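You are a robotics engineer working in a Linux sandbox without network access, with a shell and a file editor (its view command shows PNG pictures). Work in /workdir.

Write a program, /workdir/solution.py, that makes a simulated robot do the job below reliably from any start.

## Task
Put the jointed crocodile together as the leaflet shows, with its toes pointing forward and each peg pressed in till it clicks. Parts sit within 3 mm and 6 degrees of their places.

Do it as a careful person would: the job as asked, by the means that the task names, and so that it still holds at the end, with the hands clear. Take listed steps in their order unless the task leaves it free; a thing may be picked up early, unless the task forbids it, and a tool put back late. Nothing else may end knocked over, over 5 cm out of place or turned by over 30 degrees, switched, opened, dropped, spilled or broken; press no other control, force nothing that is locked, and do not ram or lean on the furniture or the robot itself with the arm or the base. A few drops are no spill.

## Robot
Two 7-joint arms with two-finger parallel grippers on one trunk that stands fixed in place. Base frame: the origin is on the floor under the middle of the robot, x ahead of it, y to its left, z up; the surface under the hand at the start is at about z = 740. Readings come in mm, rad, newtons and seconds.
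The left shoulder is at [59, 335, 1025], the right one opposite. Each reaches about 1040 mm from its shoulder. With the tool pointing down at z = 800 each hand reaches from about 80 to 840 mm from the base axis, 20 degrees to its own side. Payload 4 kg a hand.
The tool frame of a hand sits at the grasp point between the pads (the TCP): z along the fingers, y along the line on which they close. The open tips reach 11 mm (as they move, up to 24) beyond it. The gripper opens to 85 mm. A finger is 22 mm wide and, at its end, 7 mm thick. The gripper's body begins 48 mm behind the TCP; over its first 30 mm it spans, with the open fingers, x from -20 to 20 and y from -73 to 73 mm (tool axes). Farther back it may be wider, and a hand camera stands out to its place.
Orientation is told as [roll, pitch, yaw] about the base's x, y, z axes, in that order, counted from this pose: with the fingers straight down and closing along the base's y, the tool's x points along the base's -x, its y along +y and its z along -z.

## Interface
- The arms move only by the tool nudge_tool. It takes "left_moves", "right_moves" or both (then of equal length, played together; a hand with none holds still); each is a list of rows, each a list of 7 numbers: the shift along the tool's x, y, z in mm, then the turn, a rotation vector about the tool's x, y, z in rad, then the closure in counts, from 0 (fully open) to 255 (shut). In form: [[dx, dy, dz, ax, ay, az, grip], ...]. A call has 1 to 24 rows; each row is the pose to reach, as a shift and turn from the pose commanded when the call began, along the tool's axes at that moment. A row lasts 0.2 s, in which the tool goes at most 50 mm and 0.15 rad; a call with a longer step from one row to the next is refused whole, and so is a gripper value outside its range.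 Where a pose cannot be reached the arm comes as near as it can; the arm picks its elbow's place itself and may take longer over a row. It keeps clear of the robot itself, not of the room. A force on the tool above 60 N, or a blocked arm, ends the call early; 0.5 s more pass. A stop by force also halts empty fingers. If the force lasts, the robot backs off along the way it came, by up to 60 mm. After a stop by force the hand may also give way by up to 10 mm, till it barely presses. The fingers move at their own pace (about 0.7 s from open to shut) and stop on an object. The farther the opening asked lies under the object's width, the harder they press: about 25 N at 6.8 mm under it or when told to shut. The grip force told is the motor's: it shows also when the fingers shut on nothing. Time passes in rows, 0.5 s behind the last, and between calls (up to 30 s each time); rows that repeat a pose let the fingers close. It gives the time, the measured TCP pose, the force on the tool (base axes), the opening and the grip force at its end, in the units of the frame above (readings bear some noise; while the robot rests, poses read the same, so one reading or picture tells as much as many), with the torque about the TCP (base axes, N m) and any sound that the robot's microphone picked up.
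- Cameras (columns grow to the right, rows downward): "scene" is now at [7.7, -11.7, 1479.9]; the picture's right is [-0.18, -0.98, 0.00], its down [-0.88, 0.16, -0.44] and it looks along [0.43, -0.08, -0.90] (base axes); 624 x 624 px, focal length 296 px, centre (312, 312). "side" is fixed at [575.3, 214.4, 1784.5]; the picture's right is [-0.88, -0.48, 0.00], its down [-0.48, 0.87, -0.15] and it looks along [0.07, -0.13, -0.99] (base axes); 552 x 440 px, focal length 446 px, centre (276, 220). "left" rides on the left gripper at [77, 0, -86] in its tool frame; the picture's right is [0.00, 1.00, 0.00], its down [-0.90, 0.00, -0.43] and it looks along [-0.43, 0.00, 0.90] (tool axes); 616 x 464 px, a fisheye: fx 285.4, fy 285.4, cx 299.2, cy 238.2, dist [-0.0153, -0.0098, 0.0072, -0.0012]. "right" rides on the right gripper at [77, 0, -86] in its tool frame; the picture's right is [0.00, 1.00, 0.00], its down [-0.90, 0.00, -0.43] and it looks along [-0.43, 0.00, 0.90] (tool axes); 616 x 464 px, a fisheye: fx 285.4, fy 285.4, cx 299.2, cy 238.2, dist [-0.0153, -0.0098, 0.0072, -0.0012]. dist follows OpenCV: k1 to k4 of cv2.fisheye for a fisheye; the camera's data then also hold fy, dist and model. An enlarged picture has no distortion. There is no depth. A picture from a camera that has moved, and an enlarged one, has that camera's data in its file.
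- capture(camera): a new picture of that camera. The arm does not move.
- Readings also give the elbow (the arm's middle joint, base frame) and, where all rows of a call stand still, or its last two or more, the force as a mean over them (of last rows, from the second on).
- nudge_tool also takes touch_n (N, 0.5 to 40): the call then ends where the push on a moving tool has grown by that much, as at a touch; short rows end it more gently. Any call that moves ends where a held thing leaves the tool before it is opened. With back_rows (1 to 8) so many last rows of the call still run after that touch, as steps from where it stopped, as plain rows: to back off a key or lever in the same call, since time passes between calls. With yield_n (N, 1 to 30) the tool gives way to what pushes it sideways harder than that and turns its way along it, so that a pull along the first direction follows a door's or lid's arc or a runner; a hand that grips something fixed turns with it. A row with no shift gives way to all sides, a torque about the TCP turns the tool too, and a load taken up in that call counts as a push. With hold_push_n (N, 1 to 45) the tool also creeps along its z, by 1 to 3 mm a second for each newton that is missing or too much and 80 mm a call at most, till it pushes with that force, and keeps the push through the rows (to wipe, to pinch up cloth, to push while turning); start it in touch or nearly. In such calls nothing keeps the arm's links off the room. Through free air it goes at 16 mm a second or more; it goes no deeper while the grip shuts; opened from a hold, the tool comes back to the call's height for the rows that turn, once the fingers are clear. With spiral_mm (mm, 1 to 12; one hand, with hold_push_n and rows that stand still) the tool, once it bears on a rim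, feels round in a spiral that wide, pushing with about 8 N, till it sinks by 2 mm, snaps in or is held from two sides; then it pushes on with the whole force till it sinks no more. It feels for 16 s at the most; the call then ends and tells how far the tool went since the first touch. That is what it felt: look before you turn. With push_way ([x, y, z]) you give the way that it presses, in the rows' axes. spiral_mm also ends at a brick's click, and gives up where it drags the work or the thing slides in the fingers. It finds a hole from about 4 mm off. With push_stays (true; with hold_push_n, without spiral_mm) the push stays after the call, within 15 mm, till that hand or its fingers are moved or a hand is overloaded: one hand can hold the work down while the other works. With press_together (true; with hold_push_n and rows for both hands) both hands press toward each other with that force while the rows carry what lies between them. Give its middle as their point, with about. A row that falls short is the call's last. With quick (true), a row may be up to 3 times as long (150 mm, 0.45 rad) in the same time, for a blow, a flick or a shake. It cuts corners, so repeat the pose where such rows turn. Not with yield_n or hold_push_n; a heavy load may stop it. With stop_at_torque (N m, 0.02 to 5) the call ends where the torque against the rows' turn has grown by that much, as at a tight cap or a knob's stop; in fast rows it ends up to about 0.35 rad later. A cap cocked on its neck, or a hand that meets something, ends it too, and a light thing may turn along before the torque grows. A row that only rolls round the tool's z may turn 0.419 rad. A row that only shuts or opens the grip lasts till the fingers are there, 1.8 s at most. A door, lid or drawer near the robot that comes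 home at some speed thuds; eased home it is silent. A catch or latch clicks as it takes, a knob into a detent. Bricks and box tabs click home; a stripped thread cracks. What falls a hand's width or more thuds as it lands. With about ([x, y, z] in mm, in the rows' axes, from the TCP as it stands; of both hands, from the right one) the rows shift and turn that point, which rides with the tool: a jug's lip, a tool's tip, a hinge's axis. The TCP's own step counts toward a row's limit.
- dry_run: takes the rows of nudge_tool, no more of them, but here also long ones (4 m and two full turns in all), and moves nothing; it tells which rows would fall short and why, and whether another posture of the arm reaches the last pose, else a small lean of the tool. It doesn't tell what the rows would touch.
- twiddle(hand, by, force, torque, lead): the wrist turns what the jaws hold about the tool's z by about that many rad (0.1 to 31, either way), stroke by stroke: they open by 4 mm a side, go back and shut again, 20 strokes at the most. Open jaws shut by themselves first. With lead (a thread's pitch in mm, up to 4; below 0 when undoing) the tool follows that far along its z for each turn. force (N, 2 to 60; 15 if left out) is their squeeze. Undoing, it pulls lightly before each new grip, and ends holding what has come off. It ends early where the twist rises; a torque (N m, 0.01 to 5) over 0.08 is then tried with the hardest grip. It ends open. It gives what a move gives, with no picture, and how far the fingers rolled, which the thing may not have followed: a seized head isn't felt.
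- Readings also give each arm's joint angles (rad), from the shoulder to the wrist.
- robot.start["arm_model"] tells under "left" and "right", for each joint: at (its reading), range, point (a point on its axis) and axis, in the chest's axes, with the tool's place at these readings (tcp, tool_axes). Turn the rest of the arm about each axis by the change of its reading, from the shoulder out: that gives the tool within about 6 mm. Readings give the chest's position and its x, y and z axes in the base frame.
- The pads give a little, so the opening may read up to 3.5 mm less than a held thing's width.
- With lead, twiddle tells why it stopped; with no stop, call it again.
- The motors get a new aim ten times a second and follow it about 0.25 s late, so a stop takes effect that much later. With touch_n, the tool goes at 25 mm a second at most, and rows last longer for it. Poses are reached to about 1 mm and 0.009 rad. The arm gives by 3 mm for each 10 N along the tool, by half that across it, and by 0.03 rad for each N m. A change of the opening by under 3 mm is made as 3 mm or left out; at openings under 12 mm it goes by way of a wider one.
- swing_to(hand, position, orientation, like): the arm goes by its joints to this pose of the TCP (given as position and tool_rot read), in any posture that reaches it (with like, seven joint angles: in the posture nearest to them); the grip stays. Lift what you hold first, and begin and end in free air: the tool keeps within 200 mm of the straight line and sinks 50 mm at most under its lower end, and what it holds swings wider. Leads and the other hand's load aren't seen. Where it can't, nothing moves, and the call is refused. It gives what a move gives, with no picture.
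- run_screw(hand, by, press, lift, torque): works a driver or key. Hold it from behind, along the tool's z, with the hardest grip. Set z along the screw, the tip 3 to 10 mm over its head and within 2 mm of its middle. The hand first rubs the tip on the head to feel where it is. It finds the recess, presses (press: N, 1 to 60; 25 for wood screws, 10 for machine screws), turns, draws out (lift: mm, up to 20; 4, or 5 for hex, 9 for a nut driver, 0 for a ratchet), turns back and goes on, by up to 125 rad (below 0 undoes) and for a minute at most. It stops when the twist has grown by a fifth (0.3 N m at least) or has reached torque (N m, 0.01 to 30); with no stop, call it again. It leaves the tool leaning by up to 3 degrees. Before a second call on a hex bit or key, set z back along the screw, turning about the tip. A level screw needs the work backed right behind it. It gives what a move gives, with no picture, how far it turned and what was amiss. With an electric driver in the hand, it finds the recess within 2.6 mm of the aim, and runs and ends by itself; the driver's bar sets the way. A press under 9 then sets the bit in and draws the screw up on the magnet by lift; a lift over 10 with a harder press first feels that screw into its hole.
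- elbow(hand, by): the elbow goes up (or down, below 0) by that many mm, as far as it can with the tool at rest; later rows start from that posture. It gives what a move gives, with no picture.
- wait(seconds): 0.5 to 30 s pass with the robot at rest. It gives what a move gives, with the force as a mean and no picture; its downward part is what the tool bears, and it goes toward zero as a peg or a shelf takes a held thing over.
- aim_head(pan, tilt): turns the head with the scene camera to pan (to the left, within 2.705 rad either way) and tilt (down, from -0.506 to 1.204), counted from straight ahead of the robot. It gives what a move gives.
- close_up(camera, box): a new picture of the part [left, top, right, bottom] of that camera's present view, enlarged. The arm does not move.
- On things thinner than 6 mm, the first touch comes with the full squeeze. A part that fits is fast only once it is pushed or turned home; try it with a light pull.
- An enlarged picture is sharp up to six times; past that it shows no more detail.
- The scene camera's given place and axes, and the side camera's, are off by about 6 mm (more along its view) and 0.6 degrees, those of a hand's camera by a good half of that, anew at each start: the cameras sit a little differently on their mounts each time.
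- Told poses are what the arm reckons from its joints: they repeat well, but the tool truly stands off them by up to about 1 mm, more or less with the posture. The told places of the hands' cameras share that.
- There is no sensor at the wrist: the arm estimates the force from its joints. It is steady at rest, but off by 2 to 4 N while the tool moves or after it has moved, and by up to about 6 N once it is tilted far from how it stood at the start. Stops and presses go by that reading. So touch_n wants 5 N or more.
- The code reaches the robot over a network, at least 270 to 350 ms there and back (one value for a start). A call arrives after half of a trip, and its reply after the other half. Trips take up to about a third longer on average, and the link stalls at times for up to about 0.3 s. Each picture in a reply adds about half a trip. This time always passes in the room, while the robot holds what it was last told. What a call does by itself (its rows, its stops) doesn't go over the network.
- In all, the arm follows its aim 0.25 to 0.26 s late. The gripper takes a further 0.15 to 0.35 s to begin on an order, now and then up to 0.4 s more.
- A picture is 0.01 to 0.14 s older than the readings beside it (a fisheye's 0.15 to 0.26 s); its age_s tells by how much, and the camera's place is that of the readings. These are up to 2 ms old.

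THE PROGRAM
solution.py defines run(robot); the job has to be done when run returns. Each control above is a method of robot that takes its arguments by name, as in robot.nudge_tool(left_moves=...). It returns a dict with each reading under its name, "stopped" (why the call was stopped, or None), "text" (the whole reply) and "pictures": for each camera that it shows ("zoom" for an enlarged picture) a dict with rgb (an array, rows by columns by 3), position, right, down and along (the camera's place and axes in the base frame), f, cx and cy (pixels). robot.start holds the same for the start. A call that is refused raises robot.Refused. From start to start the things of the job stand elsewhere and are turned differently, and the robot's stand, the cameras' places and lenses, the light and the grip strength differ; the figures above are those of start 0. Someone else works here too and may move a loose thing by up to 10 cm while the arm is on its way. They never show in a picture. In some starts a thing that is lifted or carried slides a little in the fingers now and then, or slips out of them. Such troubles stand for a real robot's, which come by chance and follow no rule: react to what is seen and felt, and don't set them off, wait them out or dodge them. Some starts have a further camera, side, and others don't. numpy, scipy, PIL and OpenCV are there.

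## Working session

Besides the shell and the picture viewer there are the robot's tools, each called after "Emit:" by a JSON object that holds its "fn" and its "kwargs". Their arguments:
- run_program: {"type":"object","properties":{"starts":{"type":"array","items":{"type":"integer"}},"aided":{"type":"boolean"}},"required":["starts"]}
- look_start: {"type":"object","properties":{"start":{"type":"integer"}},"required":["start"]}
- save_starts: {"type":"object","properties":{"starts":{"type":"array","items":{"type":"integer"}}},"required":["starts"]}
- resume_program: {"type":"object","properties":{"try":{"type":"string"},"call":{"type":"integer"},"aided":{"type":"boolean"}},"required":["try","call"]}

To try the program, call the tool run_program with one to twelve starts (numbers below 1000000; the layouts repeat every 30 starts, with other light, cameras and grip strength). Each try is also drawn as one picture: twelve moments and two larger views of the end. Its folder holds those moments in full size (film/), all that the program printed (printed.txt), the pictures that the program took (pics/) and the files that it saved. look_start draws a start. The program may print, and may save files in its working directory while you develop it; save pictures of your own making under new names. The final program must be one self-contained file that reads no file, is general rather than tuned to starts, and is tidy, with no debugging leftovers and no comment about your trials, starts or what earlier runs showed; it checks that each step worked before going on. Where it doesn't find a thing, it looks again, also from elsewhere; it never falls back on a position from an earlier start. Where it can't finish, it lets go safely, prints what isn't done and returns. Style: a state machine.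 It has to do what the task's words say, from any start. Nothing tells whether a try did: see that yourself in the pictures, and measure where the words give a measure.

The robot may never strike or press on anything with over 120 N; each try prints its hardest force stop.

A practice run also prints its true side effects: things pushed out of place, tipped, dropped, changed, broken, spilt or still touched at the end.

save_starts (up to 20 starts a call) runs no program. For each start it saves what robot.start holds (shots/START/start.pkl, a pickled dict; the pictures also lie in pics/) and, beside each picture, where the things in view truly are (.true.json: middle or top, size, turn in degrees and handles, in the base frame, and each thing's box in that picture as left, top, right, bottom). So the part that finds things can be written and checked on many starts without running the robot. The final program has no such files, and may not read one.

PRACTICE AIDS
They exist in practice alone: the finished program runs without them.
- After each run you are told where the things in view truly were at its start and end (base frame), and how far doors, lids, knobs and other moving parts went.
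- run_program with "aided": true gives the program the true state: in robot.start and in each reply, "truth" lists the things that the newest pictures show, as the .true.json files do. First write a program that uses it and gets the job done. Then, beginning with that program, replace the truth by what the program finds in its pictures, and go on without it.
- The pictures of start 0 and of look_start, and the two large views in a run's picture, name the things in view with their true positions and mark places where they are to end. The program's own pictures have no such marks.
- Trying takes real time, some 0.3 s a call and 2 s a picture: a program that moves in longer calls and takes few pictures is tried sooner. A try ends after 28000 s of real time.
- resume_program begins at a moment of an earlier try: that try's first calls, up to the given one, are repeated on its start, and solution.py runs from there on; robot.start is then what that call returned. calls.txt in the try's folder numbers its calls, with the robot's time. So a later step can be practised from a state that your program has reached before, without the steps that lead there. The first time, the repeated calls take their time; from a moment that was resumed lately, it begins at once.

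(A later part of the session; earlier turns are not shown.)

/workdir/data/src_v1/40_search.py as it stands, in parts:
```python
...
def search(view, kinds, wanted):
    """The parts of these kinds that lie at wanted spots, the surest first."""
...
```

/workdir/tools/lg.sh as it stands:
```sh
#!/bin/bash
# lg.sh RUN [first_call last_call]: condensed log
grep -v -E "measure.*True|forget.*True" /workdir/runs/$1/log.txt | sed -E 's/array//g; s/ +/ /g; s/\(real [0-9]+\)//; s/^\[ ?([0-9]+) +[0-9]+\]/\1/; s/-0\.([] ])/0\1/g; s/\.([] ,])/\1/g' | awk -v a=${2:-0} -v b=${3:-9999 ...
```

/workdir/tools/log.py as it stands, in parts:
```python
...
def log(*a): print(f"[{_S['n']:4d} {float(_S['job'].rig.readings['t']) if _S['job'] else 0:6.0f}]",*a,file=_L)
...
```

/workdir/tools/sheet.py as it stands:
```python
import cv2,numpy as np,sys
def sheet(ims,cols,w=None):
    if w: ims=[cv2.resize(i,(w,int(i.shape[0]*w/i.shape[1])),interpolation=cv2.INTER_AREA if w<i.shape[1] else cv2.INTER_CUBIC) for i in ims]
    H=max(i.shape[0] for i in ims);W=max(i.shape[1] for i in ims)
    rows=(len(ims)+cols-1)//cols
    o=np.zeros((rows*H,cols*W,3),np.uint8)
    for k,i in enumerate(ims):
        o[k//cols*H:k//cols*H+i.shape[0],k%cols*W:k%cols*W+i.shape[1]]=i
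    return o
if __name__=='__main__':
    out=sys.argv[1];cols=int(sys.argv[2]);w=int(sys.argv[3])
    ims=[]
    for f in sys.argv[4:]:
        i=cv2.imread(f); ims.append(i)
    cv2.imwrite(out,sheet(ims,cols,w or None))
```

Emit:
{"fn": "run_program", "kwargs": {"starts": [3,8,19,10,12,13]}}

```text
start 3: the program ran to its end; ended at 2070 s after 1008 calls; force stops 0; side effects: none; picture: runs/027_start3/film.png
truly, at the start (base frame, mm): crocodile head middle [731.0, 172.0, 752.0], turned 174.0 degrees; chest piece middle [476.0, 89.0, 752.0], turned 76.0 degrees; hip piece middle [721.0, 23.0, 752.0], turned -10.0 degrees; upper tail piece middle [761.0, 403.0, 752.0], turned 108.0 degrees; tail tip middle [612.0, 295.0, 752.0], turned 115.0 degrees; right leg middle [715.0, 312.0, 750.0], turned -47.0 degrees; left leg middle [782.0, -61.0, 750.0], turned 126.0 degrees; right leg middle [950.0, 239.0, 750.0], turned -111.0 degrees; left leg middle [621.0, 57.0, 750.0], turned 124.0 degrees; hinge peg middle [408.0, 32.0, 746.0], turned 38.0 degrees; hinge peg middle [604.0, -78.0, 746.0], turned -44.0 degrees; hinge peg middle [669.0, -229.0, 746.0], turned 116.0 degrees; hinge peg middle [566.0, 132.0, 746.0], turned -14.0 degrees
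truly, at the end (base frame, mm): crocodile head middle [499.0, 163.0, 752.0], turned -53.0 degrees; chest piece middle [541.0, 106.0, 752.0], turned -53.0 degrees; hip piece middle [575.0, 61.0, 752.0], turned -53.0 degrees; upper tail piece middle [607.0, 19.0, 752.0], turned -53.0 degrees; tail tip middle [646.0, -34.0, 752.0], turned -54.0 degrees; right leg middle [577.0, 135.0, 750.0], turned -52.0 degrees; left leg middle [537.0, 37.0, 750.0], turned -51.0 degrees; right leg middle [609.0, 92.0, 750.0], turned -55.0 degrees; left leg middle [505.0, 80.0, 750.0], turned -53.0 degrees; hinge peg middle [525.0, 129.0, 760.0], turned 126.0 degrees; hinge peg middle [592.0, 39.0, 760.0], turned -49.0 degrees; hinge peg middle [622.0, -1.0, 760.0], turned -63.0 degrees; hinge peg middle [558.0, 84.0, 760.0], turned 117.0 degrees
JOIN: the upper tail has slid in the fingers
JOIN: the tail tip's hole isn't over the one below
ADD_LEG: the right leg has slipped out of the fingers
FETCH: the left leg has slipped out of the fingers
FETCH: the left leg has slipped out of the fingers
FETCH: the left hand shut to 41 mm, not to 51
The crocodile is put together.

start 8: the program ran to its end; ended at 1307 s after 711 calls; force stops 0; side effects: none; picture: runs/027_start8/film.png
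truly, at the start (base frame, mm): crocodile head middle [819.0, 206.0, 752.0], turned -81.0 degrees; chest piece middle [469.0, 148.0, 752.0], turned -1.0 degrees; hip piece middle [705.0, 115.0, 752.0], turned -158.0 degrees; upper tail piece middle [676.0, 231.0, 752.0], turned 5.0 degrees; tail tip middle [376.0, 65.0, 752.0], turned -177.0 degrees; right leg middle [603.0, 161.0, 750.0], turned -78.0 degrees; left leg middle [559.0, -190.0, 750.0], turned -63.0 degrees; right leg middle [449.0, 21.0, 750.0], turned -46.0 degrees; left leg middle [539.0, -67.0, 750.0], turned -119.0 degrees; hinge peg middle [508.0, 62.0, 746.0], turned 63.0 degrees; hinge peg middle [665.0, 12.0, 746.0], turned -29.0 degrees; hinge peg middle [461.0, -130.0, 746.0], turned -76.0 degrees; hinge peg middle [584.0, 3.0, 746.0], turned 176.0 degrees; jointed crocodile leaflet middle [895.0, -115.0, 873.0], turned -141.0 degrees
truly, at the end (base frame, mm): crocodile head middle [475.0, 149.0, 752.0], turned -65.0 degrees; chest piece middle [505.0, 85.0, 752.0], turned -65.0 degrees; hip piece middle [529.0, 35.0, 752.0], turned -64.0 degrees; upper tail piece middle [552.0, -13.0, 752.0], turned -64.0 degrees; tail tip middle [580.0, -72.0, 752.0], turned -65.0 degrees; right leg middle [568.0, 58.0, 750.0], turned -66.0 degrees; left leg middle [486.0, 18.0, 750.0], turned -63.0 degrees; right leg middle [546.0, 104.0, 750.0], turned -65.0 degrees; left leg middle [464.0, 66.0, 750.0], turned -64.0 degrees; hinge peg middle [517.0, 60.0, 760.0], turned 134.0 degrees; hinge peg middle [541.0, 10.0, 760.0], turned 110.0 degrees; hinge peg middle [563.0, -35.0, 760.0], turned 139.0 degrees; hinge peg middle [493.0, 110.0, 760.0], turned 110.0 degrees
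The crocodile is put together.

start 19: the program ran to its end; ended at 2127 s after 1157 calls; force stops 0; side effects: none; picture: runs/027_start19/film.png
truly, at the start (base frame, mm): crocodile head middle [550.0, 185.0, 752.0], turned 167.0 degrees; chest piece middle [320.0, -32.0, 752.0], turned -50.0 degrees; hip piece middle [557.0, -40.0, 752.0], turned 122.0 degrees; upper tail piece middle [300.0, 87.0, 752.0], turned 68.0 degrees; tail tip middle [422.0, -107.0, 752.0], turned 62.0 degrees; right leg middle [382.0, 197.0, 750.0], turned 152.0 degrees; left leg middle [520.0, -143.0, 750.0], turned -64.0 degrees; right leg middle [402.0, 67.0, 750.0], turned 27.0 degrees; left leg middle [496.0, 68.0, 750.0], turned -80.0 degrees; hinge peg middle [567.0, 96.0, 746.0], turned -167.0 degrees; hinge peg middle [443.0, -201.0, 746.0], turned 23.0 degrees; hinge peg middle [303.0, -236.0, 746.0], turned 165.0 degrees; hinge peg middle [381.0, -191.0, 746.0], turned 9.0 degrees; jointed crocodile leaflet middle [732.0, -33.0, 873.0], turned -92.0 degrees
truly, at the end (base frame, mm): crocodile head middle [298.0, -169.0, 752.0], turned 37.0 degrees; chest piece middle [354.0, -127.0, 752.0], turned 38.0 degrees; hip piece middle [399.0, -93.0, 752.0], turned 38.0 degrees; upper tail piece middle [440.0, -61.0, 752.0], turned 39.0 degrees; tail tip middle [491.0, -19.0, 752.0], turned 39.0 degrees; right leg middle [327.0, -91.0, 750.0], turned 35.0 degrees; left leg middle [381.0, -164.0, 750.0], turned 36.0 degrees; right leg middle [367.0, -60.0, 750.0], turned 38.0 degrees; left leg middle [422.0, -132.0, 750.0], turned 38.0 degrees; hinge peg middle [459.0, -45.0, 760.0], turned 62.0 degrees; hinge peg middle [377.0, -110.0, 760.0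], turned -140.0 degrees; hinge peg middle [421.0, -76.0, 760.0], turned 35.0 degrees; hinge peg middle [333.0, -144.0, 760.0], turned -151.0 degrees; pierced panel middle [531.0, 660.0, 797.0], turned -90.0 degrees; top frame middle [599.0, 515.0, 747.0], turned -87.0 degrees; pierced panel middle [583.0, 660.0, 797.0], turned -90.0 degrees
The crocodile is put together.

start 10: the program ran to its end; ended at 1304 s after 702 calls; force stops 0; side effects: none; picture: runs/027_start10/film.png
truly, at the start (base frame, mm): crocodile head middle [567.0, -112.0, 752.0], turned -169.0 degrees; chest piece middle [365.0, -36.0, 752.0], turned 104.0 degrees; hip piece middle [555.0, 167.0, 752.0], turned 88.0 degrees; upper tail piece middle [732.0, 213.0, 752.0], turned -110.0 degrees; tail tip middle [617.0, 58.0, 752.0], turned -15.0 degrees; right leg middle [818.0, 110.0, 750.0], turned 172.0 degrees; left leg middle [693.0, -45.0, 750.0], turned 41.0 degrees; right leg middle [909.0, 73.0, 750.0], turned 115.0 degrees; left leg middle [823.0, -2.0, 750.0], turned 136.0 degrees; hinge peg middle [675.0, -222.0, 746.0], turned 168.0 degrees; hinge peg middle [426.0, -110.0, 746.0], turned 92.0 degrees; hinge peg middle [718.0, 15.0, 746.0], turned -101.0 degrees; hinge peg middle [619.0, -318.0, 746.0], turned 59.0 degrees
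truly, at the end (base frame, mm): crocodile head middle [596.0, 46.0, 752.0], turned -157.0 degrees; chest piece middle [531.0, 19.0, 752.0], turned -157.0 degrees; hip piece middle [480.0, -3.0, 752.0], turned -157.0 degrees; upper tail piece middle [431.0, -24.0, 752.0], turned -156.0 degrees; tail tip middle [371.0, -50.0, 752.0], turned -157.0 degrees; right leg middle [549.0, -22.0, 750.0], turned -157.0 degrees; left leg middle [514.0, 61.0, 750.0], turned -157.0 degrees; right leg middle [501.0, -43.0, 750.0], turned -158.0 degrees; left leg middle [466.0, 40.0, 750.0], turned -155.0 degrees; hinge peg middle [454.0, -14.0, 760.0], turned -150.0 degrees; hinge peg middle [505.0, 8.0, 760.0], turned -143.0 degrees; hinge peg middle [409.0, -34.0, 760.0], turned -127.0 degrees; hinge peg middle [556.0, 29.0, 760.0], turned -153.0 degrees
CALIBRATE: the right camera's views of the head don't agree
The crocodile is put together.

start 12: the program ran to its end; ended at 1322 s after 684 calls; force stops 0; side effects: none; picture: runs/027_start12/film.png
truly, at the start (base frame, mm): crocodile head middle [711.0, -97.0, 752.0], turned -19.0 degrees; chest piece middle [350.0, 31.0, 752.0], turned -156.0 degrees; hip piece middle [664.0, 86.0, 752.0], turned 75.0 degrees; upper tail piece middle [569.0, 174.0, 752.0], turned -76.0 degrees; tail tip middle [587.0, -67.0, 752.0], turned -118.0 degrees; right leg middle [664.0, 217.0, 750.0], turned -140.0 degrees; left leg middle [794.0, 99.0, 750.0], turned 155.0 degrees; right leg middle [541.0, 20.0, 750.0], turned -103.0 degrees; left leg middle [637.0, -203.0, 750.0], turned -10.0 degrees; hinge peg middle [480.0, 88.0, 746.0], turned -17.0 degrees; hinge peg middle [462.0, -53.0, 746.0], turned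 142.0 degrees; hinge peg middle [573.0, -317.0, 746.0], turned -13.0 degrees; hinge peg middle [499.0, -31.0, 746.0], turned 106.0 degrees
truly, at the end (base frame, mm): crocodile head middle [598.0, 37.0, 752.0], turned -172.0 degrees; chest piece middle [528.0, 28.0, 752.0], turned -173.0 degrees; hip piece middle [473.0, 20.0, 752.0], turned -172.0 degrees; upper tail piece middle [421.0, 12.0, 752.0], turned -171.0 degrees; tail tip middle [355.0, 2.0, 752.0], turned -172.0 degrees; right leg middle [484.0, -24.0, 750.0], turned -172.0 degrees; left leg middle [471.0, 66.0, 750.0], turned -171.0 degrees; right leg middle [534.0, -17.0, 750.0], turned -174.0 degrees; left leg middle [523.0, 73.0, 750.0], turned -172.0 degrees; hinge peg middle [500.0, 24.0, 760.0], turned 179.0 degrees; hinge peg middle [555.0, 31.0, 760.0], turned -178.0 degrees; hinge peg middle [396.0, 8.0, 760.0], turned -173.0 degrees; hinge peg middle [445.0, 17.0, 760.0], turned -149.0 degrees
FETCH: the left hand shut to 29 mm, not to 40
The crocodile is put together.

start 13: the program ran to its end; ended at 1499 s after 763 calls; force stops 0; side effects: none; picture: runs/027_start13/film.png
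truly, at the start (base frame, mm): crocodile head middle [568.0, 283.0, 752.0], turned -128.0 degrees; chest piece middle [401.0, 34.0, 752.0], turned -28.0 degrees; hip piece middle [704.0, 184.0, 752.0], turned 18.0 degrees; upper tail piece middle [703.0, 322.0, 752.0], turned 73.0 degrees; tail tip middle [597.0, 30.0, 752.0], turned 54.0 degrees; right leg middle [872.0, 94.0, 750.0], turned -147.0 degrees; left leg middle [657.0, -54.0, 750.0], turned -132.0 degrees; right leg middle [593.0, -157.0, 750.0], turned 23.0 degrees; left leg middle [790.0, 44.0, 750.0], turned -139.0 degrees; hinge peg middle [337.0, -66.0, 746.0], turned 71.0 degrees; hinge peg middle [465.0, -46.0, 746.0], turned 67.0 degrees; hinge peg middle [683.0, 94.0, 746.0], turned -8.0 degrees; hinge peg middle [494.0, 10.0, 746.0], turned -4.0 degrees; jointed crocodile leaflet middle [819.0, -225.0, 873.0], turned -140.0 degrees
truly, at the end (base frame, mm): crocodile head middle [578.0, 81.0, 752.0], turned -158.0 degrees; chest piece middle [513.0, 53.0, 752.0], turned -157.0 degrees; hip piece middle [462.0, 32.0, 752.0], turned -157.0 degrees; upper tail piece middle [414.0, 11.0, 752.0], turned -157.0 degrees; tail tip middle [353.0, -14.0, 752.0], turned -157.0 degrees; right leg middle [483.0, -10.0, 750.0], turned -160.0 degrees; left leg middle [495.0, 95.0, 750.0], turned -155.0 degrees; right leg middle [532.0, 12.0, 750.0], turned -157.0 degrees; left leg middle [450.0, 75.0, 750.0], turned -159.0 degrees; hinge peg middle [539.0, 64.0, 760.0], turned -162.0 degrees; hinge peg middle [488.0, 42.0, 760.0], turned -153.0 degrees; hinge peg middle [391.0, 1.0, 760.0], turned -162.0 degrees; hinge peg middle [436.0, 21.0, 760.0], turned -128.0 degrees
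PIN: the peg has slipped out of the fingers
PIN: the peg has slipped out of the fingers
FETCH: the left hand shut to 28 mm, not to 40
The crocodile is put together.
```

```bash
cd /workdir; ls runs/027_start3 | grep -v -E "^ov|^state|^study"; ls runs/027_start3/film | head -30; for s in 3 8 19 10 12 13; do echo == $s; tools/lg.sh 027_start$s | grep -E "body|centre off" | cut -c1-250; done
```

```text
calls.txt
film
film.png
log.txt
pics
printed.txt
solution.py
00_0s.png
01_46s.png
02_101s.png
03_195s.png
04_310s.png
05_486s.png
06_707s.png
07_874s.png
08_1077s.png
09_1402s.png
10_1731s.png
11_2070s.png
== 3
600 body [[-0.3, -0.2, -0.4], [-0.3, -0.7, -0.4], [0.6, -1.5, -0.1], [1.7, -1.5, -1.6]] legs [] bend 1.6 sway 2.6
600 centre off -1.0
614 body [[-0.1, -0.3, 0.1], [-0.1, -0.4, 0.1], [0.7, -0.6, 0.4], [1.8, -0.1, -1.0]] legs [] bend 1.5 sway 0.9
1006 body [[-0.4, -0.2, -0.1], [-0.2, -0.5, -0.0], [-0.0, -1.0, 0.2], [0.0, -0.6, -1.2]] legs [[0.2, 0.2, -0.5], [-0.4, 0.3, 1.2], [-0.3, 0.0, -1.7], [0.4, -0.1, 1.0]] be
== 8
557 body [[-0.3, 0.0, 0.8], [-0.6, 0.7, 2.2], [-0.4, 2.7, 3.6], [0.0, 5.9, -0.0]] legs [] bend 3.7 sway 5.8
557 centre off 1.4
562 centre off 2.2
578 body [[-0.3, 0.3, -0.5], [-0.7, -0.3, 0.9], [-0.6, 0.5, 1.1], [-0.3, 1.2, -0.2]] legs [] bend 1.6 sway 1.0
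709 body [[-0.4, 0.3, -0.6], [-0.9, -0.5, 0.9], [-1.0, 0.4, 1.0], [-1.0, 0.9, -0.3]] legs [[0.2, -0.2, 1.1], [-0.0, 0.2, 0.5], [-0.4, -0.1, -1.0], [0.3, -0.2, 0.1]] bend 
== 19
480 body [[-0.5, 0.0, -0.1], [-1.0, -0.1, 0.9], [-0.7, 0.6, 2.0], [-0.8, 2.3, 1.6]] legs [] bend 2.1 sway 3.4
480 centre off 1.1
494 body [[-0.5, -0.1, 0.3], [-1.0, 0.4, 1.4], [-0.7, 1.6, 2.4], [-0.6, 3.6, 2.0]] legs [] bend 2.4 sway 5.0
494 centre off 1.7
510 body [[-0.5, 0.0, -0.3], [-1.1, -0.2, 0.8], [-0.9, 0.2, 1.9], [-0.9, 1.7, 1.4]] legs [] bend 2.1 sway 2.7
510 centre off 0.8
524 body [[-0.7, 0.1, -0.1], [-1.4, -0.0, 0.9], [-1.1, 0.6, 2.0], [-1.1, 2.3, 1.5]] legs [] bend 2.1 sway 3.4
524 centre off 1.1
539 body [[-0.5, -0.0, 0.5], [-1.2, 0.5, 1.6], [-0.9, 1.8, 2.7], [-1.1, 4.0, 2.2]] legs [] bend 2.7 sway 5.5
539 centre off 1.9
553 body [[-0.4, -0.2, 0.4], [-1.1, 0.2, 1.4], [-0.8, 1.3, 2.5], [-0.9, 3.4, 2.0]] legs [] bend 2.5 sway 4.9
553 centre off 1.6
567 body [[-0.5, -0.1, 0.5], [-1.1, 0.3, 1.6], [-0.9, 1.6, 2.6], [-0.9, 3.8, 2.2]] legs [] bend 2.6 sway 5.3
567 centre off 1.8
581 body [[0.2, -0.1, -0.8], [-0.2, -0.9, 0.8], [0.0, -0.3, 1.9], [-0.0, 1.2, 1.4]] legs [] bend 2.7 sway 2.3
697 body [[-0.5, -0.2, -0.2], [-1.0, 0.0, 1.6], [-1.0, 1.7, 2.4], [-0.9, 3.7, 2.0]] legs [[0.0, 0.0, 0.0], [0.0, 0.0, 0.0], [0.0, 0.0, 0.0], [0.0, 0.0, 0.0]] bend 2.6 swa
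697 centre off -1.1
703 centre off 1.7
720 body [[-0.5, -0.2, 1.0], [-0.9, 0.6, 1.6], [-0.8, 2.2, 2.7], [-0.9, 4.5, 2.2]] legs [[0.0, 0.0, 0.0], [0.0, 0.0, 0.0], [0.0, 0.0, 0.0], [0.0, 0.0, 0.0]] bend 2.7 sway
720 centre off 2.1
734 body [[-0.4, -0.2, 0.8], [-0.9, 0.3, 1.3], [-0.8, 1.5, 2.4], [-1.0, 3.6, 1.9]] legs [[0.0, 0.0, 0.0], [0.0, 0.0, 0.0], [0.0, 0.0, 0.0], [0.0, 0.0, 0.0]] bend 2.4 sway
734 centre off 1.6
748 body [[-0.4, -0.2, 1.0], [-1.0, 0.6, 1.5], [-0.9, 2.1, 2.6], [-1.0, 4.3, 2.2]] legs [[0.0, 0.0, 0.0], [0.0, 0.0, 0.0], [0.0, 0.0, 0.0], [0.0, 0.0, 0.0]] bend 2.6 sway
748 centre off 2.0
762 body [[-0.5, -0.2, 0.8], [-1.1, 0.4, 1.5], [-1.0, 1.9, 2.5], [-1.2, 4.0, 2.1]] legs [[0.0, 0.0, 0.0], [0.0, 0.0, 0.0], [0.0, 0.0, 0.0], [0.0, 0.0, 0.0]] bend 2.5 sway
762 centre off 1.9
776 body [[-0.3, -0.2, 0.6], [-0.8, 0.1, 1.2], [-0.7, 1.4, 2.2], [-0.6, 3.2, 1.8]] legs [[0.0, 0.0, 0.0], [0.0, 0.0, 0.0], [0.0, 0.0, 0.0], [0.0, 0.0, 0.0]] bend 2.2 sway
776 centre off 1.5
790 body [[-0.5, -0.2, 0.5], [-1.1, 0.0, 1.1], [-1.0, 1.1, 2.2], [-1.1, 3.0, 1.7]] legs [[0.0, 0.0, 0.0], [0.0, 0.0, 0.0], [0.0, 0.0, 0.0], [0.0, 0.0, 0.0]] bend 2.2 sway
790 centre off 1.4
804 body [[-0.4, -0.3, 1.1], [-1.1, 0.7, 1.9], [-1.1, 2.6, 2.9], [-1.2, 5.0, 2.4]] legs [[0.0, 0.0, 0.0], [0.0, 0.0, 0.0], [0.0, 0.0, 0.0], [0.0, 0.0, 0.0]] bend 2.9 sway
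804 centre off -1.0
810 centre off 2.4
825 body [[-0.2, -0.3, 1.1], [-0.7, 0.6, 0.8], [-0.7, 1.4, 2.2], [-0.7, 3.3, 1.8]] legs [[0.0, 0.0, 0.0], [0.0, 0.0, 0.0], [0.0, 0.0, 0.0], [0.0, 0.0, 0.0]] bend 2.2 sway
825 centre off 1.6
839 body [[-0.4, -0.2, 1.1], [-0.9, 0.6, 0.8], [-0.8, 1.5, 2.2], [-0.8, 3.4, 1.9]] legs [[0.0, 0.0, 0.0], [0.0, 0.0, 0.0], [0.0, 0.0, 0.0], [0.0, 0.0, 0.0]] bend 2.2 sway
839 centre off 1.6
853 body [[-0.5, -0.2, 0.9], [-1.1, 0.4, 0.6], [-1.2, 1.1, 2.1], [-1.3, 2.8, 1.6]] legs [[0.0, 0.0, 0.0], [0.0, 0.0, 0.0], [0.0, 0.0, 0.0], [0.0, 0.0, 0.0]] bend 2.1 sway
853 centre off 1.3
867 body [[-0.5, -0.2, 1.1], [-1.1, 0.6, 0.8], [-1.2, 1.4, 2.2], [-1.4, 3.2, 1.8]] legs [[0.0, 0.0, 0.0], [0.0, 0.0, 0.0], [0.0, 0.0, 0.0], [0.0, 0.0, 0.0]] bend 2.2 sway
867 centre off 1.5
881 body [[-0.5, -0.3, 0.9], [-1.0, 0.2, 0.6], [-1.0, 0.9, 2.1], [-1.2, 2.6, 1.6]] legs [[0.0, 0.0, 0.0], [0.0, 0.0, 0.0], [0.0, 0.0, 0.0], [0.0, 0.0, 0.0]] bend 2.1 sway
881 centre off 1.2
895 body [[-0.5, -0.2, 0.9], [-1.2, 0.5, 0.7], [-1.2, 1.3, 2.2], [-1.4, 3.2, 1.8]] legs [[0.0, 0.0, 0.0], [0.0, 0.0, 0.0], [0.0, 0.0, 0.0], [0.0, 0.0, 0.0]] bend 2.2 sway
895 centre off 1.5
909 body [[-0.5, -0.3, 1.1], [-1.3, 0.5, 0.8], [-1.4, 1.4, 2.3], [-1.8, 3.3, 1.8]] legs [[0.0, 0.0, 0.0], [0.0, 0.0, 0.0], [0.0, 0.0, 0.0], [0.0, 0.0, 0.0]] bend 2.3 sway
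909 centre off 1.6
923 body [[-0.3, -0.4, 0.9], [-1.0, 0.3, 0.7], [-1.1, 1.1, 2.2], [-1.4, 3.0, 1.8]] legs [[0.0, 0.0, 0.0], [0.0, 0.0, 0.0], [0.0, 0.0, 0.0], [0.0, 0.0, 0.0]] bend 2.2 sway
923 centre off 1.4
937 body [[-0.4, -0.2, 1.5], [-1.1, 1.1, 1.3], [-1.2, 2.4, 2.7], [-1.6, 4.6, 2.3]] legs [[0.0, 0.0, 0.0], [0.0, 0.0, 0.0], [0.0, 0.0, 0.0], [0.0, 0.0, 0.0]] bend 2.7 sway
937 centre off 2.2
951 body [[-0.4, -0.2, 0.8], [-1.1, 0.5, 0.6], [-1.2, 1.2, 2.1], [-1.5, 3.0, 1.7]] legs [[0.0, 0.0, 0.0], [0.0, 0.0, 0.0], [0.0, 0.0, 0.0], [0.0, 0.0, 0.0]] bend 2.1 sway
951 centre off 1.4
967 body [[-0.4, -0.1, 1.3], [-1.2, 1.0, 1.2], [-1.4, 2.2, 2.6], [-1.9, 4.4, 2.2]] legs [[0.0, 0.0, 0.0], [0.0, 0.0, 0.0], [0.0, 0.0, 0.0], [0.0, 0.0, 0.0]] bend 2.7 sway
967 centre off 2.1
981 body [[-0.7, -0.2, 0.8], [-1.4, 0.4, 0.7], [-1.6, 1.2, 2.2], [-2.0, 3.0, 1.7]] legs [[0.0, 0.0, 0.0], [0.0, 0.0, 0.0], [0.0, 0.0, 0.0], [0.0, 0.0, 0.0]] bend 2.2 sway
981 centre off 1.4
995 body [[-0.3, -0.4, 0.8], [-1.1, 0.3, 0.7], [-1.3, 1.0, 2.1], [-1.7, 2.8, 1.6]] legs [[0.0, 0.0, 0.0], [0.0, 0.0, 0.0], [0.0, 0.0, 0.0], [0.0, 0.0, 0.0]] bend 2.1 sway
995 centre off 1.3
1009 body [[-0.5, -0.2, 1.2], [-1.1, 0.7, 1.1], [-1.4, 1.8, 2.6], [-1.9, 3.9, 2.0]] legs [[0.0, 0.0, 0.0], [0.0, 0.0, 0.0], [0.0, 0.0, 0.0], [0.0, 0.0, 0.0]] bend 2.6 swa
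1009 centre off 1.8
1023 body [[-0.3, -0.4, 1.0], [-1.1, 0.5, 0.8], [-1.2, 1.3, 2.3], [-1.6, 3.2, 1.8]] legs [[0.0, 0.0, 0.0], [0.0, 0.0, 0.0], [0.0, 0.0, 0.0], [0.0, 0.0, 0.0]] bend 2.3 swa
1023 centre off 1.5
1037 body [[-0.4, -0.2, 1.4], [-1.1, 0.9, 1.3], [-1.2, 2.2, 2.8], [-1.7, 4.5, 2.3]] legs [[0.0, 0.0, 0.0], [0.0, 0.0, 0.0], [0.0, 0.0, 0.0], [0.0, 0.0, 0.0]] bend 2.8 swa
1037 centre off 2.2
1051 body [[-0.4, -0.3, 1.0], [-1.1, 0.5, 0.8], [-1.2, 1.3, 2.3], [-1.5, 3.2, 1.8]] legs [[0.0, 0.0, 0.0], [0.0, 0.0, 0.0], [0.0, 0.0, 0.0], [0.0, 0.0, 0.0]] bend 2.3 swa
1051 centre off 1.5
1065 body [[-0.4, -0.2, 1.3], [-1.0, 0.9, 1.1], [-1.1, 2.0, 2.7], [-1.5, 4.2, 2.1]] legs [[0.0, 0.0, 0.0], [0.0, 0.0, 0.0], [0.0, 0.0, 0.0], [0.0, 0.0, 0.0]] bend 2.7 swa
1065 centre off 2.0
1079 body [[-0.4, -0.1, 1.5], [-1.0, 1.2, 1.3], [-1.2, 2.6, 2.8], [-1.6, 4.9, 2.3]] legs [[0.0, 0.0, 0.0], [0.0, 0.0, 0.0], [0.0, 0.0, 0.0], [0.0, 0.0, 0.0]] bend 2.9 swa
1079 centre off 2.3
1093 body [[-0.4, -0.1, 1.2], [-1.2, 0.9, 1.1], [-1.3, 2.0, 2.6], [-1.8, 4.1, 2.0]] legs [[0.0, 0.0, 0.0], [0.0, 0.0, 0.0], [0.0, 0.0, 0.0], [0.0, 0.0, 0.0]] bend 2.6 swa
1093 centre off 2.0
1107 body [[-0.6, -0.0, 1.6], [-1.3, 1.3, 1.4], [-1.4, 2.8, 3.0], [-1.9, 5.3, 2.4]] legs [[0.0, 0.0, 0.0], [0.0, 0.0, 0.0], [0.0, 0.0, 0.0], [0.0, 0.0, 0.0]] bend 3.0 swa
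1107 centre off 2.5
1122 body [[-0.4, 0.0, 1.0], [-1.0, 0.7, 0.8], [-1.0, 1.5, 2.3], [-1.4, 3.4, 1.8]] legs [[0.0, 0.0, 0.0], [0.0, 0.0, 0.0], [0.0, 0.0, 0.0], [0.0, 0.0, 0.0]] bend 2.3 sway
1122 centre off 1.6
1136 body [[-0.4, 0.1, 1.1], [-1.0, 0.9, 0.8], [-1.1, 1.7, 2.4], [-1.7, 3.7, 1.8]] legs [[0.0, 0.0, 0.0], [0.0, 0.0, 0.0], [0.0, 0.0, 0.0], [0.0, 0.0, 0.0]] bend 2.4 sway
1136 centre off 1.8
1154 body [[-0.6, -0.1, 0.9], [-1.4, 0.6, 0.7], [-1.5, 1.4, 2.2], [-1.9, 3.3, 1.7]] legs [[-0.4, -0.2, -2.6], [-0.7, -0.2, -2.3], [-0.3, -0.2, 1.4], [-0.4, -0.1, -0.6]] b
== 10
519 body [[0.3, 0.3, -1.3], [-0.0, -1.0, -1.4], [-0.2, -2.2, -0.6], [0.2, -2.6, -1.2]] legs [] bend 1.4 sway 3.4
519 centre off -1.4
533 body [[0.1, 0.0, 0.0], [-0.4, 0.1, -0.0], [-0.5, 0.1, 0.9], [-0.3, 1.1, 0.2]] legs [] bend 1.0 sway 1.2
700 body [[0.2, 0.2, 0.1], [-0.2, 0.5, -0.0], [-0.5, 0.3, 1.0], [-0.5, 1.4, 0.2]] legs [[-0.4, -0.1, -0.6], [-0.3, -0.5, 1.1], [0.6, -0.1, 0.4], [-0.3, 0.4, 1.5]] bend 1.
== 12
519 body [[1.0, 0.0, -0.9], [0.9, -0.6, 0.3], [0.6, -0.2, 0.8], [-0.4, 0.9, 0.2]] legs [] bend 1.7 sway 1.0
682 body [[1.0, -0.2, -1.2], [0.6, -1.0, -0.6], [0.6, -1.3, 1.1], [-0.3, 0.0, 0.0]] legs [[-0.4, 0.0, -0.4], [0.0, -0.4, 1.3], [-0.4, -0.2, -0.0], [-0.5, -0.3, 0.5]] bend
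== 13
508 body [[-0.0, -0.2, 1.1], [-0.4, 1.1, -0.3], [-0.1, 0.7, -1.1], [-0.1, -0.3, 1.9]] legs [] bend 3.0 sway 1.0
672 body [[0.1, -0.1, 1.9], [-0.4, 1.9, -0.5], [-0.2, 1.3, -1.0], [-0.4, 0.5, 2.0]] legs [[0.0, 0.0, 0.0], [0.0, 0.0, 0.0], [0.0, 0.0, 0.0], [0.0, 0.0, 0.0]] bend 3.0 swa
672 centre off 1.4
678 centre off -1.1
685 centre off 0.8
701 body [[0.0, -0.0, 1.2], [-0.4, 1.3, 0.5], [-0.4, 1.7, 1.0], [-0.6, 2.4, 1.2]] legs [[0.0, 0.0, 0.0], [0.0, 0.0, 0.0], [0.0, 0.0, 0.0], [0.0, 0.0, 0.0]] bend 1.2 sway 
701 centre off 1.3
715 body [[-0.0, -0.1, 1.3], [-0.4, 1.4, 0.5], [-0.4, 1.8, 1.0], [-0.4, 2.6, 1.2]] legs [[0.0, 0.0, 0.0], [0.0, 0.0, 0.0], [0.0, 0.0, 0.0], [0.0, 0.0, 0.0]] bend 1.3 sway
715 centre off 1.3
729 body [[-0.2, -0.0, 1.0], [-0.8, 1.2, 0.3], [-0.8, 1.4, 0.8], [-1.0, 1.9, 1.0]] legs [[0.0, 0.0, 0.0], [0.0, 0.0, 0.0], [0.0, 0.0, 0.0], [0.0, 0.0, 0.0]] bend 1.0 sway
729 centre off 1.0
743 body [[0.1, -0.0, 1.5], [-0.4, 1.6, 0.7], [-0.3, 2.2, 1.2], [-0.4, 3.1, 1.4]] legs [[0.0, 0.0, 0.0], [0.0, 0.0, 0.0], [0.0, 0.0, 0.0], [0.0, 0.0, 0.0]] bend 1.5 sway 
743 centre off 1.6
761 body [[0.0, 0.0, 0.8], [-0.4, 1.0, 0.1], [-0.4, 0.9, 0.5], [-0.7, 1.2, 0.7]] legs [[0.3, -0.1, 1.4], [-0.3, 0.2, 0.2], [-0.0, 0.6, -2.2], [0.2, 0.6, -1.5]] bend 0.8 s
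```

```bash
cd /workdir; for s in 3 10 12 13; do echo == $s; W=190 tools/lg.sh 027_start$s | grep -B6 -A1 -E "HITCH" | grep -v -E "^[0-9]+ (picture|SURVEY)" ; done | cut -c1-190
```

```text
== 3
369 pick left upper tail w 43 lean -0 effort 0.0 at [715.66 188.82 740.08 0.01 -0.01 107.69] stretch 662 crowd 0.0
376 feel left [ 0 0 -27.1] 6N left 0.0
377 squeeze 43 -> 43.7
379 JOIN 
382 load upper tail s=0.22 d=[0 0 0 0 0 0]
382 HITCH the upper tail has slid in the fingers
--
496 feel left [ 0 0 -32.3] 6N left 5.1 load z -0.5
498 load tail tip s=1.00 d=[-0.07 0.02 -0.41 0.02 -0.07 -0.07]
502 feel left [-9.1 12.8 0 ] 6N left 0.4 load z 0.9
503 load tail tip s=0.90 d=[0 -0.01 -0.21 0.01 -0.06 -0.02]
504 feel left [ 0 -0.8 0 ] 6N left 0.8 load z 0.4
505 load tail tip s=0.95 d=[ 0.09 -0.01 -0.14 0 -0.04 0.04]
510 HITCH the tail tip's hole isn't over the one below
--
641 PICK 
641 pick left right leg w 39 lean 0 effort 0.0 at [697.26 291.35 740 -0.01 0 -46.33] stretch 665 crowd 0.0
647 feel left [ 0 0 -26.8] 6N left 0.4
648 squeeze 39 -> 38.9
650 ADD_LEG 
651 ! nudge_tool stopped in row 9 (left hand): the held thing left the tool; the commanded pose is now the []
651 HITCH the right leg has slipped out of the fingers
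--
736 FETCH 
736 pick left left leg w 63 lean 40 effort 5.6 at [760.12 -74.4 740.04 0 -0.01 125.24] stretch 659 crowd 0.0
743 feel left [ 0 0 -26.1] 6N left -0.1
744 squeeze 63 -> 62.4
746 set_down at [541.36 214.53 740.11 -0.12 0.21 125.05] lean 40
747 ! nudge_tool stopped in row 15 (left hand): the held thing left the tool; the commanded pose is now the []
747 HITCH the left leg has slipped out of the fingers
--
847 FETCH 
847 pick left left leg w 48 lean -0 effort 15.8 at [592.85 265.62 772.37 18.62 91.62 41.06] stretch 550 crowd 0.0
854 feel left [ 0 0 -26.4] 6N left -0.7
855 squeeze 48 -> 47.2
857 set_down at [571.82 274.56 770 8.44 29.26 57.74] lean 62
858 ! nudge_tool stopped in row 9 (left hand): the held thing left the tool; the commanded pose is now the []
858 HITCH the left leg has slipped out of the fingers
--
897 PICK 
897 FETCH 
897 pick left left leg w 51 lean -35 effort 12.4 at [634.67 289.51 772.19 74.31 52.12 -25.9 ] stretch 662 crowd 0.0
902 feel left [ 0 0 -27.2] 6N left -0.9
903 HITCH the left hand shut to 41 mm, not to 51
== 10
8 CALIBRATE 
20 feel left [ 0 0 -60.3] 6N left 14.3
21 table left -0.38
32 hand_eye tail tip 5 [-2.18 -0.12 -2.8 0.31 -0.24 0.08] 0.16
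36 feel right [ 0 0 -60.3] 6N left 14.3
37 table right -0.38
48 HITCH the right camera's views of the head don't agree
== 12
604 swing_to right
605 PICK 
605 FETCH 
605 pick left left leg w 40 lean 30 effort 5.4 at [781.71 77.07 740.01 0.01 -0.01 154.2 ] stretch 640 crowd 0.0
612 feel left [ 0 0 -26.5] 6N left -0.4
613 HITCH the left hand shut to 29 mm, not to 40
== 13
309 squeeze 6 -> 5.9
311 PIN 
315 load peg s=1.00 d=[-0.04 0.08 0 -0.01 0.9 0.04]
319 feel right [ 0.3 21.6 -20.9] 8N left 0.4
320 squeeze 13 -> 12.8
325 ! nudge_tool stopped in row 12 (right hand): the held thing left the tool; the commanded pose is now th []
325 HITCH the peg has slipped out of the fingers
--
336 PICK 
336 pick right peg w 6 lean 0 effort 0.0 at [ 480.64 -46.08 740 0 0 -131.85] stretch 527 crowd 1.1
342 feel right [ 0 0 -27.4] 6N left -0.6
343 squeeze 6 -> 5.9
345 PIN 
346 ! nudge_tool stopped in row 19 (right hand): the held thing left the tool; the commanded pose is now th []
346 HITCH the peg has slipped out of the fingers
--
593 feel left [ 0 0 -27] 6N left 4.9 load z 0.4
599 PICK 
599 FETCH 
599 pick left right leg w 40 lean 30 effort 5.4 at [ 857.05 115.89 740.03 0 -0.01 -146.57] stretch 682 crowd 0.0
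606 feel left [ 0 0 -26.6] 6N left 0.9
607 HITCH the left hand shut to 28 mm, not to 40
```

```bash
cd /workdir; for s in 3 10 12 13; do echo == $s; tools/lg.sh 027_start$s | grep -A1 -E "HITCH" | grep picture | tr '\n' ';'; echo; done; tools/lg.sh 027_start3 369 400 | cut -c1-200; grep -E "measure" runs/027_start3/log.txt | awk -F'[][ ]+' '$2>=369 && $2<=382 || $2>=494 && $2<=512' | cut -c1-150
```

```text
== 3
382 picture 2;510 picture 3;651 picture 4;747 picture 5;858 picture 22;903 picture 30;
== 10
48 picture 1;
== 12
613 picture 3;
== 13
325 picture 1;346 picture 2;607 picture 3;
369 PICK 
369 pick left upper tail w 43 lean -0 effort 0.0 at [715.66 188.82 740.08 0.01 -0.01 107.69] stretch 662 crowd 0.0
376 feel left [ 0 0 -27.1] 6N left 0.0
377 squeeze 43 -> 43.7
379 JOIN 
382 load upper tail s=0.22 d=[0 0 0 0 0 0]
382 picture 1
382 HITCH the upper tail has slid in the fingers
382 picture 2
382 RECOVER 
382 set_down at [661.07 200.06 740.05 -0.09 0.07 -53.4 ] lean 0
387 feel left [ 0 0 -32.1] 6N left 6.1 load z 0.2
391 SURVEY 
392 EXAMINE 
400 study ['upper tail'] at [671 186 750] views 3 -> 0.92 ('upper tail', ([657.1 , 205.9 , 740 , 0 , 0 , -53.42]), 'upright') [(0.44, 146), (0.95, 0), (0.94, 0), (0.4, 15
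400 PICK 
400 pick left upper tail w 43 lean 0 effort 0.0 at [657.1 205.9 740 0 0 -53.42] stretch 634 crowd 0.0
[ 372    747]    measure upper tail True s=[0.97] d=[-0.28  1.54 -0.05]
[ 378    758]    measure upper tail True s=[0.89] d=[ 0.5   0.3  -0.44]
[ 498    999]    measure upper tail True s=[0.93] d=[-0.24 -0.35 -0.1 ]
[ 503   1006]    measure upper tail True s=[0.99] d=[ 0.87 -0.3   0.26]
[ 505   1008]    measure upper tail True s=[0.99] d=[-0.91  0.38  0.01]
[ 509   1012]    measure upper tail True s=[0.95] d=[0.04 0.11 0.01]
[ 510   1012]    measure tail tip True s=[0.88] d=[-2.26 -0.46  0.07]
```

```bash
cd /workdir; python3 tools/sheet.py view/a.png 3 520 runs/027_start3/ov00{1,3}.jpg runs/027_start10/ov001.jpg runs/027_start12/ov003.jpg runs/027_start13/ov003.jpg runs/027_start3/ov030.jpg
```

```text
(no output)
```

View /workdir/view/a.png

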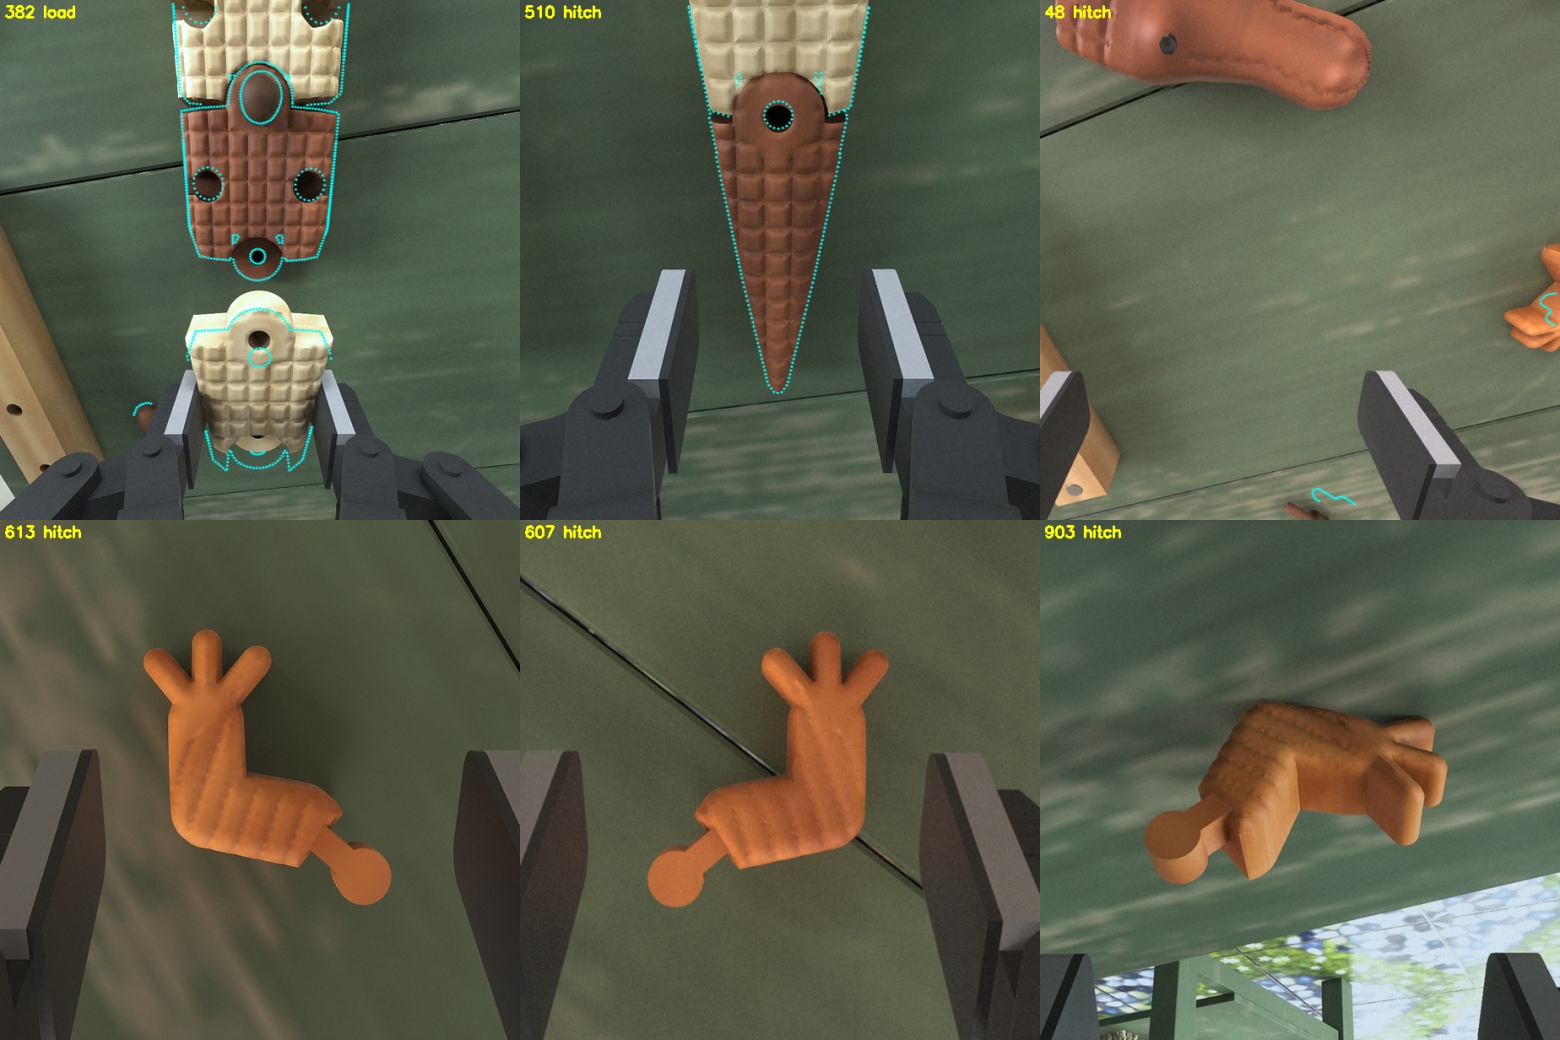

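```bash
cd /workdir; cat > tools/grasps.py <<'E'
import re,glob,sys,collections
T=collections.defaultdict(list)
for f in sorted(glob.glob('/workdir/runs/0[2-9]*/log.txt')):
    run=f.split('/')[-2]
    if int(run[:3])<int(sys.argv[1]): continue
    L=open(f).read().split('\n')
    for i,l in enumerate(L):
        m=re.search(r'pick (left|right) (.*?) w (\d+) lean (-?\d+) effort ([\d.]+)',l)
        if not m: continue
        out='ok'
        for k in L[i+1:]:
            if 'HITCH' in k: out=run[4:].replace('start','')+':'+('slip' if 'slipped' in k else 'slid' if 'slid' in k else 'shut' if 'shut to' in k else 'moved' if 'moved' in k or 'where it was' in k else k.split('HITCH ')[1][:22]); break
            if 'SURVEY' in k or 'PRESS' in k: break
        T[(m[2].replace('left ','').replace('right ',''),int(m[3]),abs(int(m[4])))].append(out)
for k in sorted(T): print(k,T[k].count('ok'),[x for x in T[k] if x!='ok'])
E
python3 tools/grasps.py 24
```

```text
('chest', 56, 0) 29 []
('chest', 57, 0) 3 []
('chest', 71, 0) 1 []
('chest', 78, 0) 1 []
('head', 25, 0) 4 []
('head', 25, 50) 1 []
('head', 31, 15) 0 ['3:shut', '3:shut']
('head', 42, 15) 0 ['11:shut']
('head', 44, 15) 1 []
('head', 46, 0) 25 ['3:slip']
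('head', 46, 18) 1 []
('head', 46, 30) 1 []
('head', 47, 0) 1 []
('head', 48, 15) 3 []
('head', 48, 18) 3 []
('head', 49, 15) 0 ['3:slip']
('head', 49, 18) 0 ['3:shut']
('head', 50, 15) 0 ['3:shut', '3:slip', '3:shut', '3:slip']
('head', 50, 18) 0 ['3:shut']
('head', 51, 40) 1 []
('hip', 56, 0) 16 ['11:moved']
('hip', 70, 40) 1 []
('hip', 73, 0) 1 []
('hip', 78, 0) 1 []
('hip', 78, 18) 2 []
('leg', 32, 0) 0 ['19:slip']
('leg', 38, 30) 1 []
('leg', 39, 0) 65 ['3:slip']
('leg', 39, 15) 2 []
('leg', 39, 18) 7 []
('leg', 39, 30) 4 []
('leg', 39, 35) 4 []
('leg', 39, 40) 2 []
('leg', 39, 50) 1 []
('leg', 40, 30) 1 ['12:shut', '13:shut']
('leg', 47, 0) 2 []
('leg', 48, 0) 1 ['3:slip']
('leg', 51, 35) 0 ['3:shut']
('leg', 63, 0) 2 []
('leg', 63, 30) 1 []
('leg', 63, 40) 0 ['3:slip']
('peg', 6, 0) 57 ['6:slid', '9:slip', '13:slip', '13:slip']
('peg', 13, 15) 1 []
('peg', 13, 18) 2 []
('peg', 13, 35) 1 []
('peg', 14, 0) 1 []
('peg', 14, 18) 1 []
('peg', 16, 35) 1 []
('peg', 34, 0) 1 []
('peg', 34, 18) 0 ['14:shut']
('peg', 35, 0) 9 []
('peg', 35, 18) 1 []
('peg', 35, 35) 1 []
('peg', 35, 40) 1 []
('tail tip', 20, 15) 1 []
('tail tip', 28, 0) 17 ["3:the tail tip's hole is"]
('tail tip', 33, 0) 3 []
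('tail tip', 34, 0) 1 []
('upper tail', 43, 0) 13 ['3:slid']
('upper tail', 61, 30) 1 []
('upper tail', 72, 0) 0 ['19:slip']
('upper tail', 72, 18) 1 []
('upper tail', 72, 35) 1 []
```

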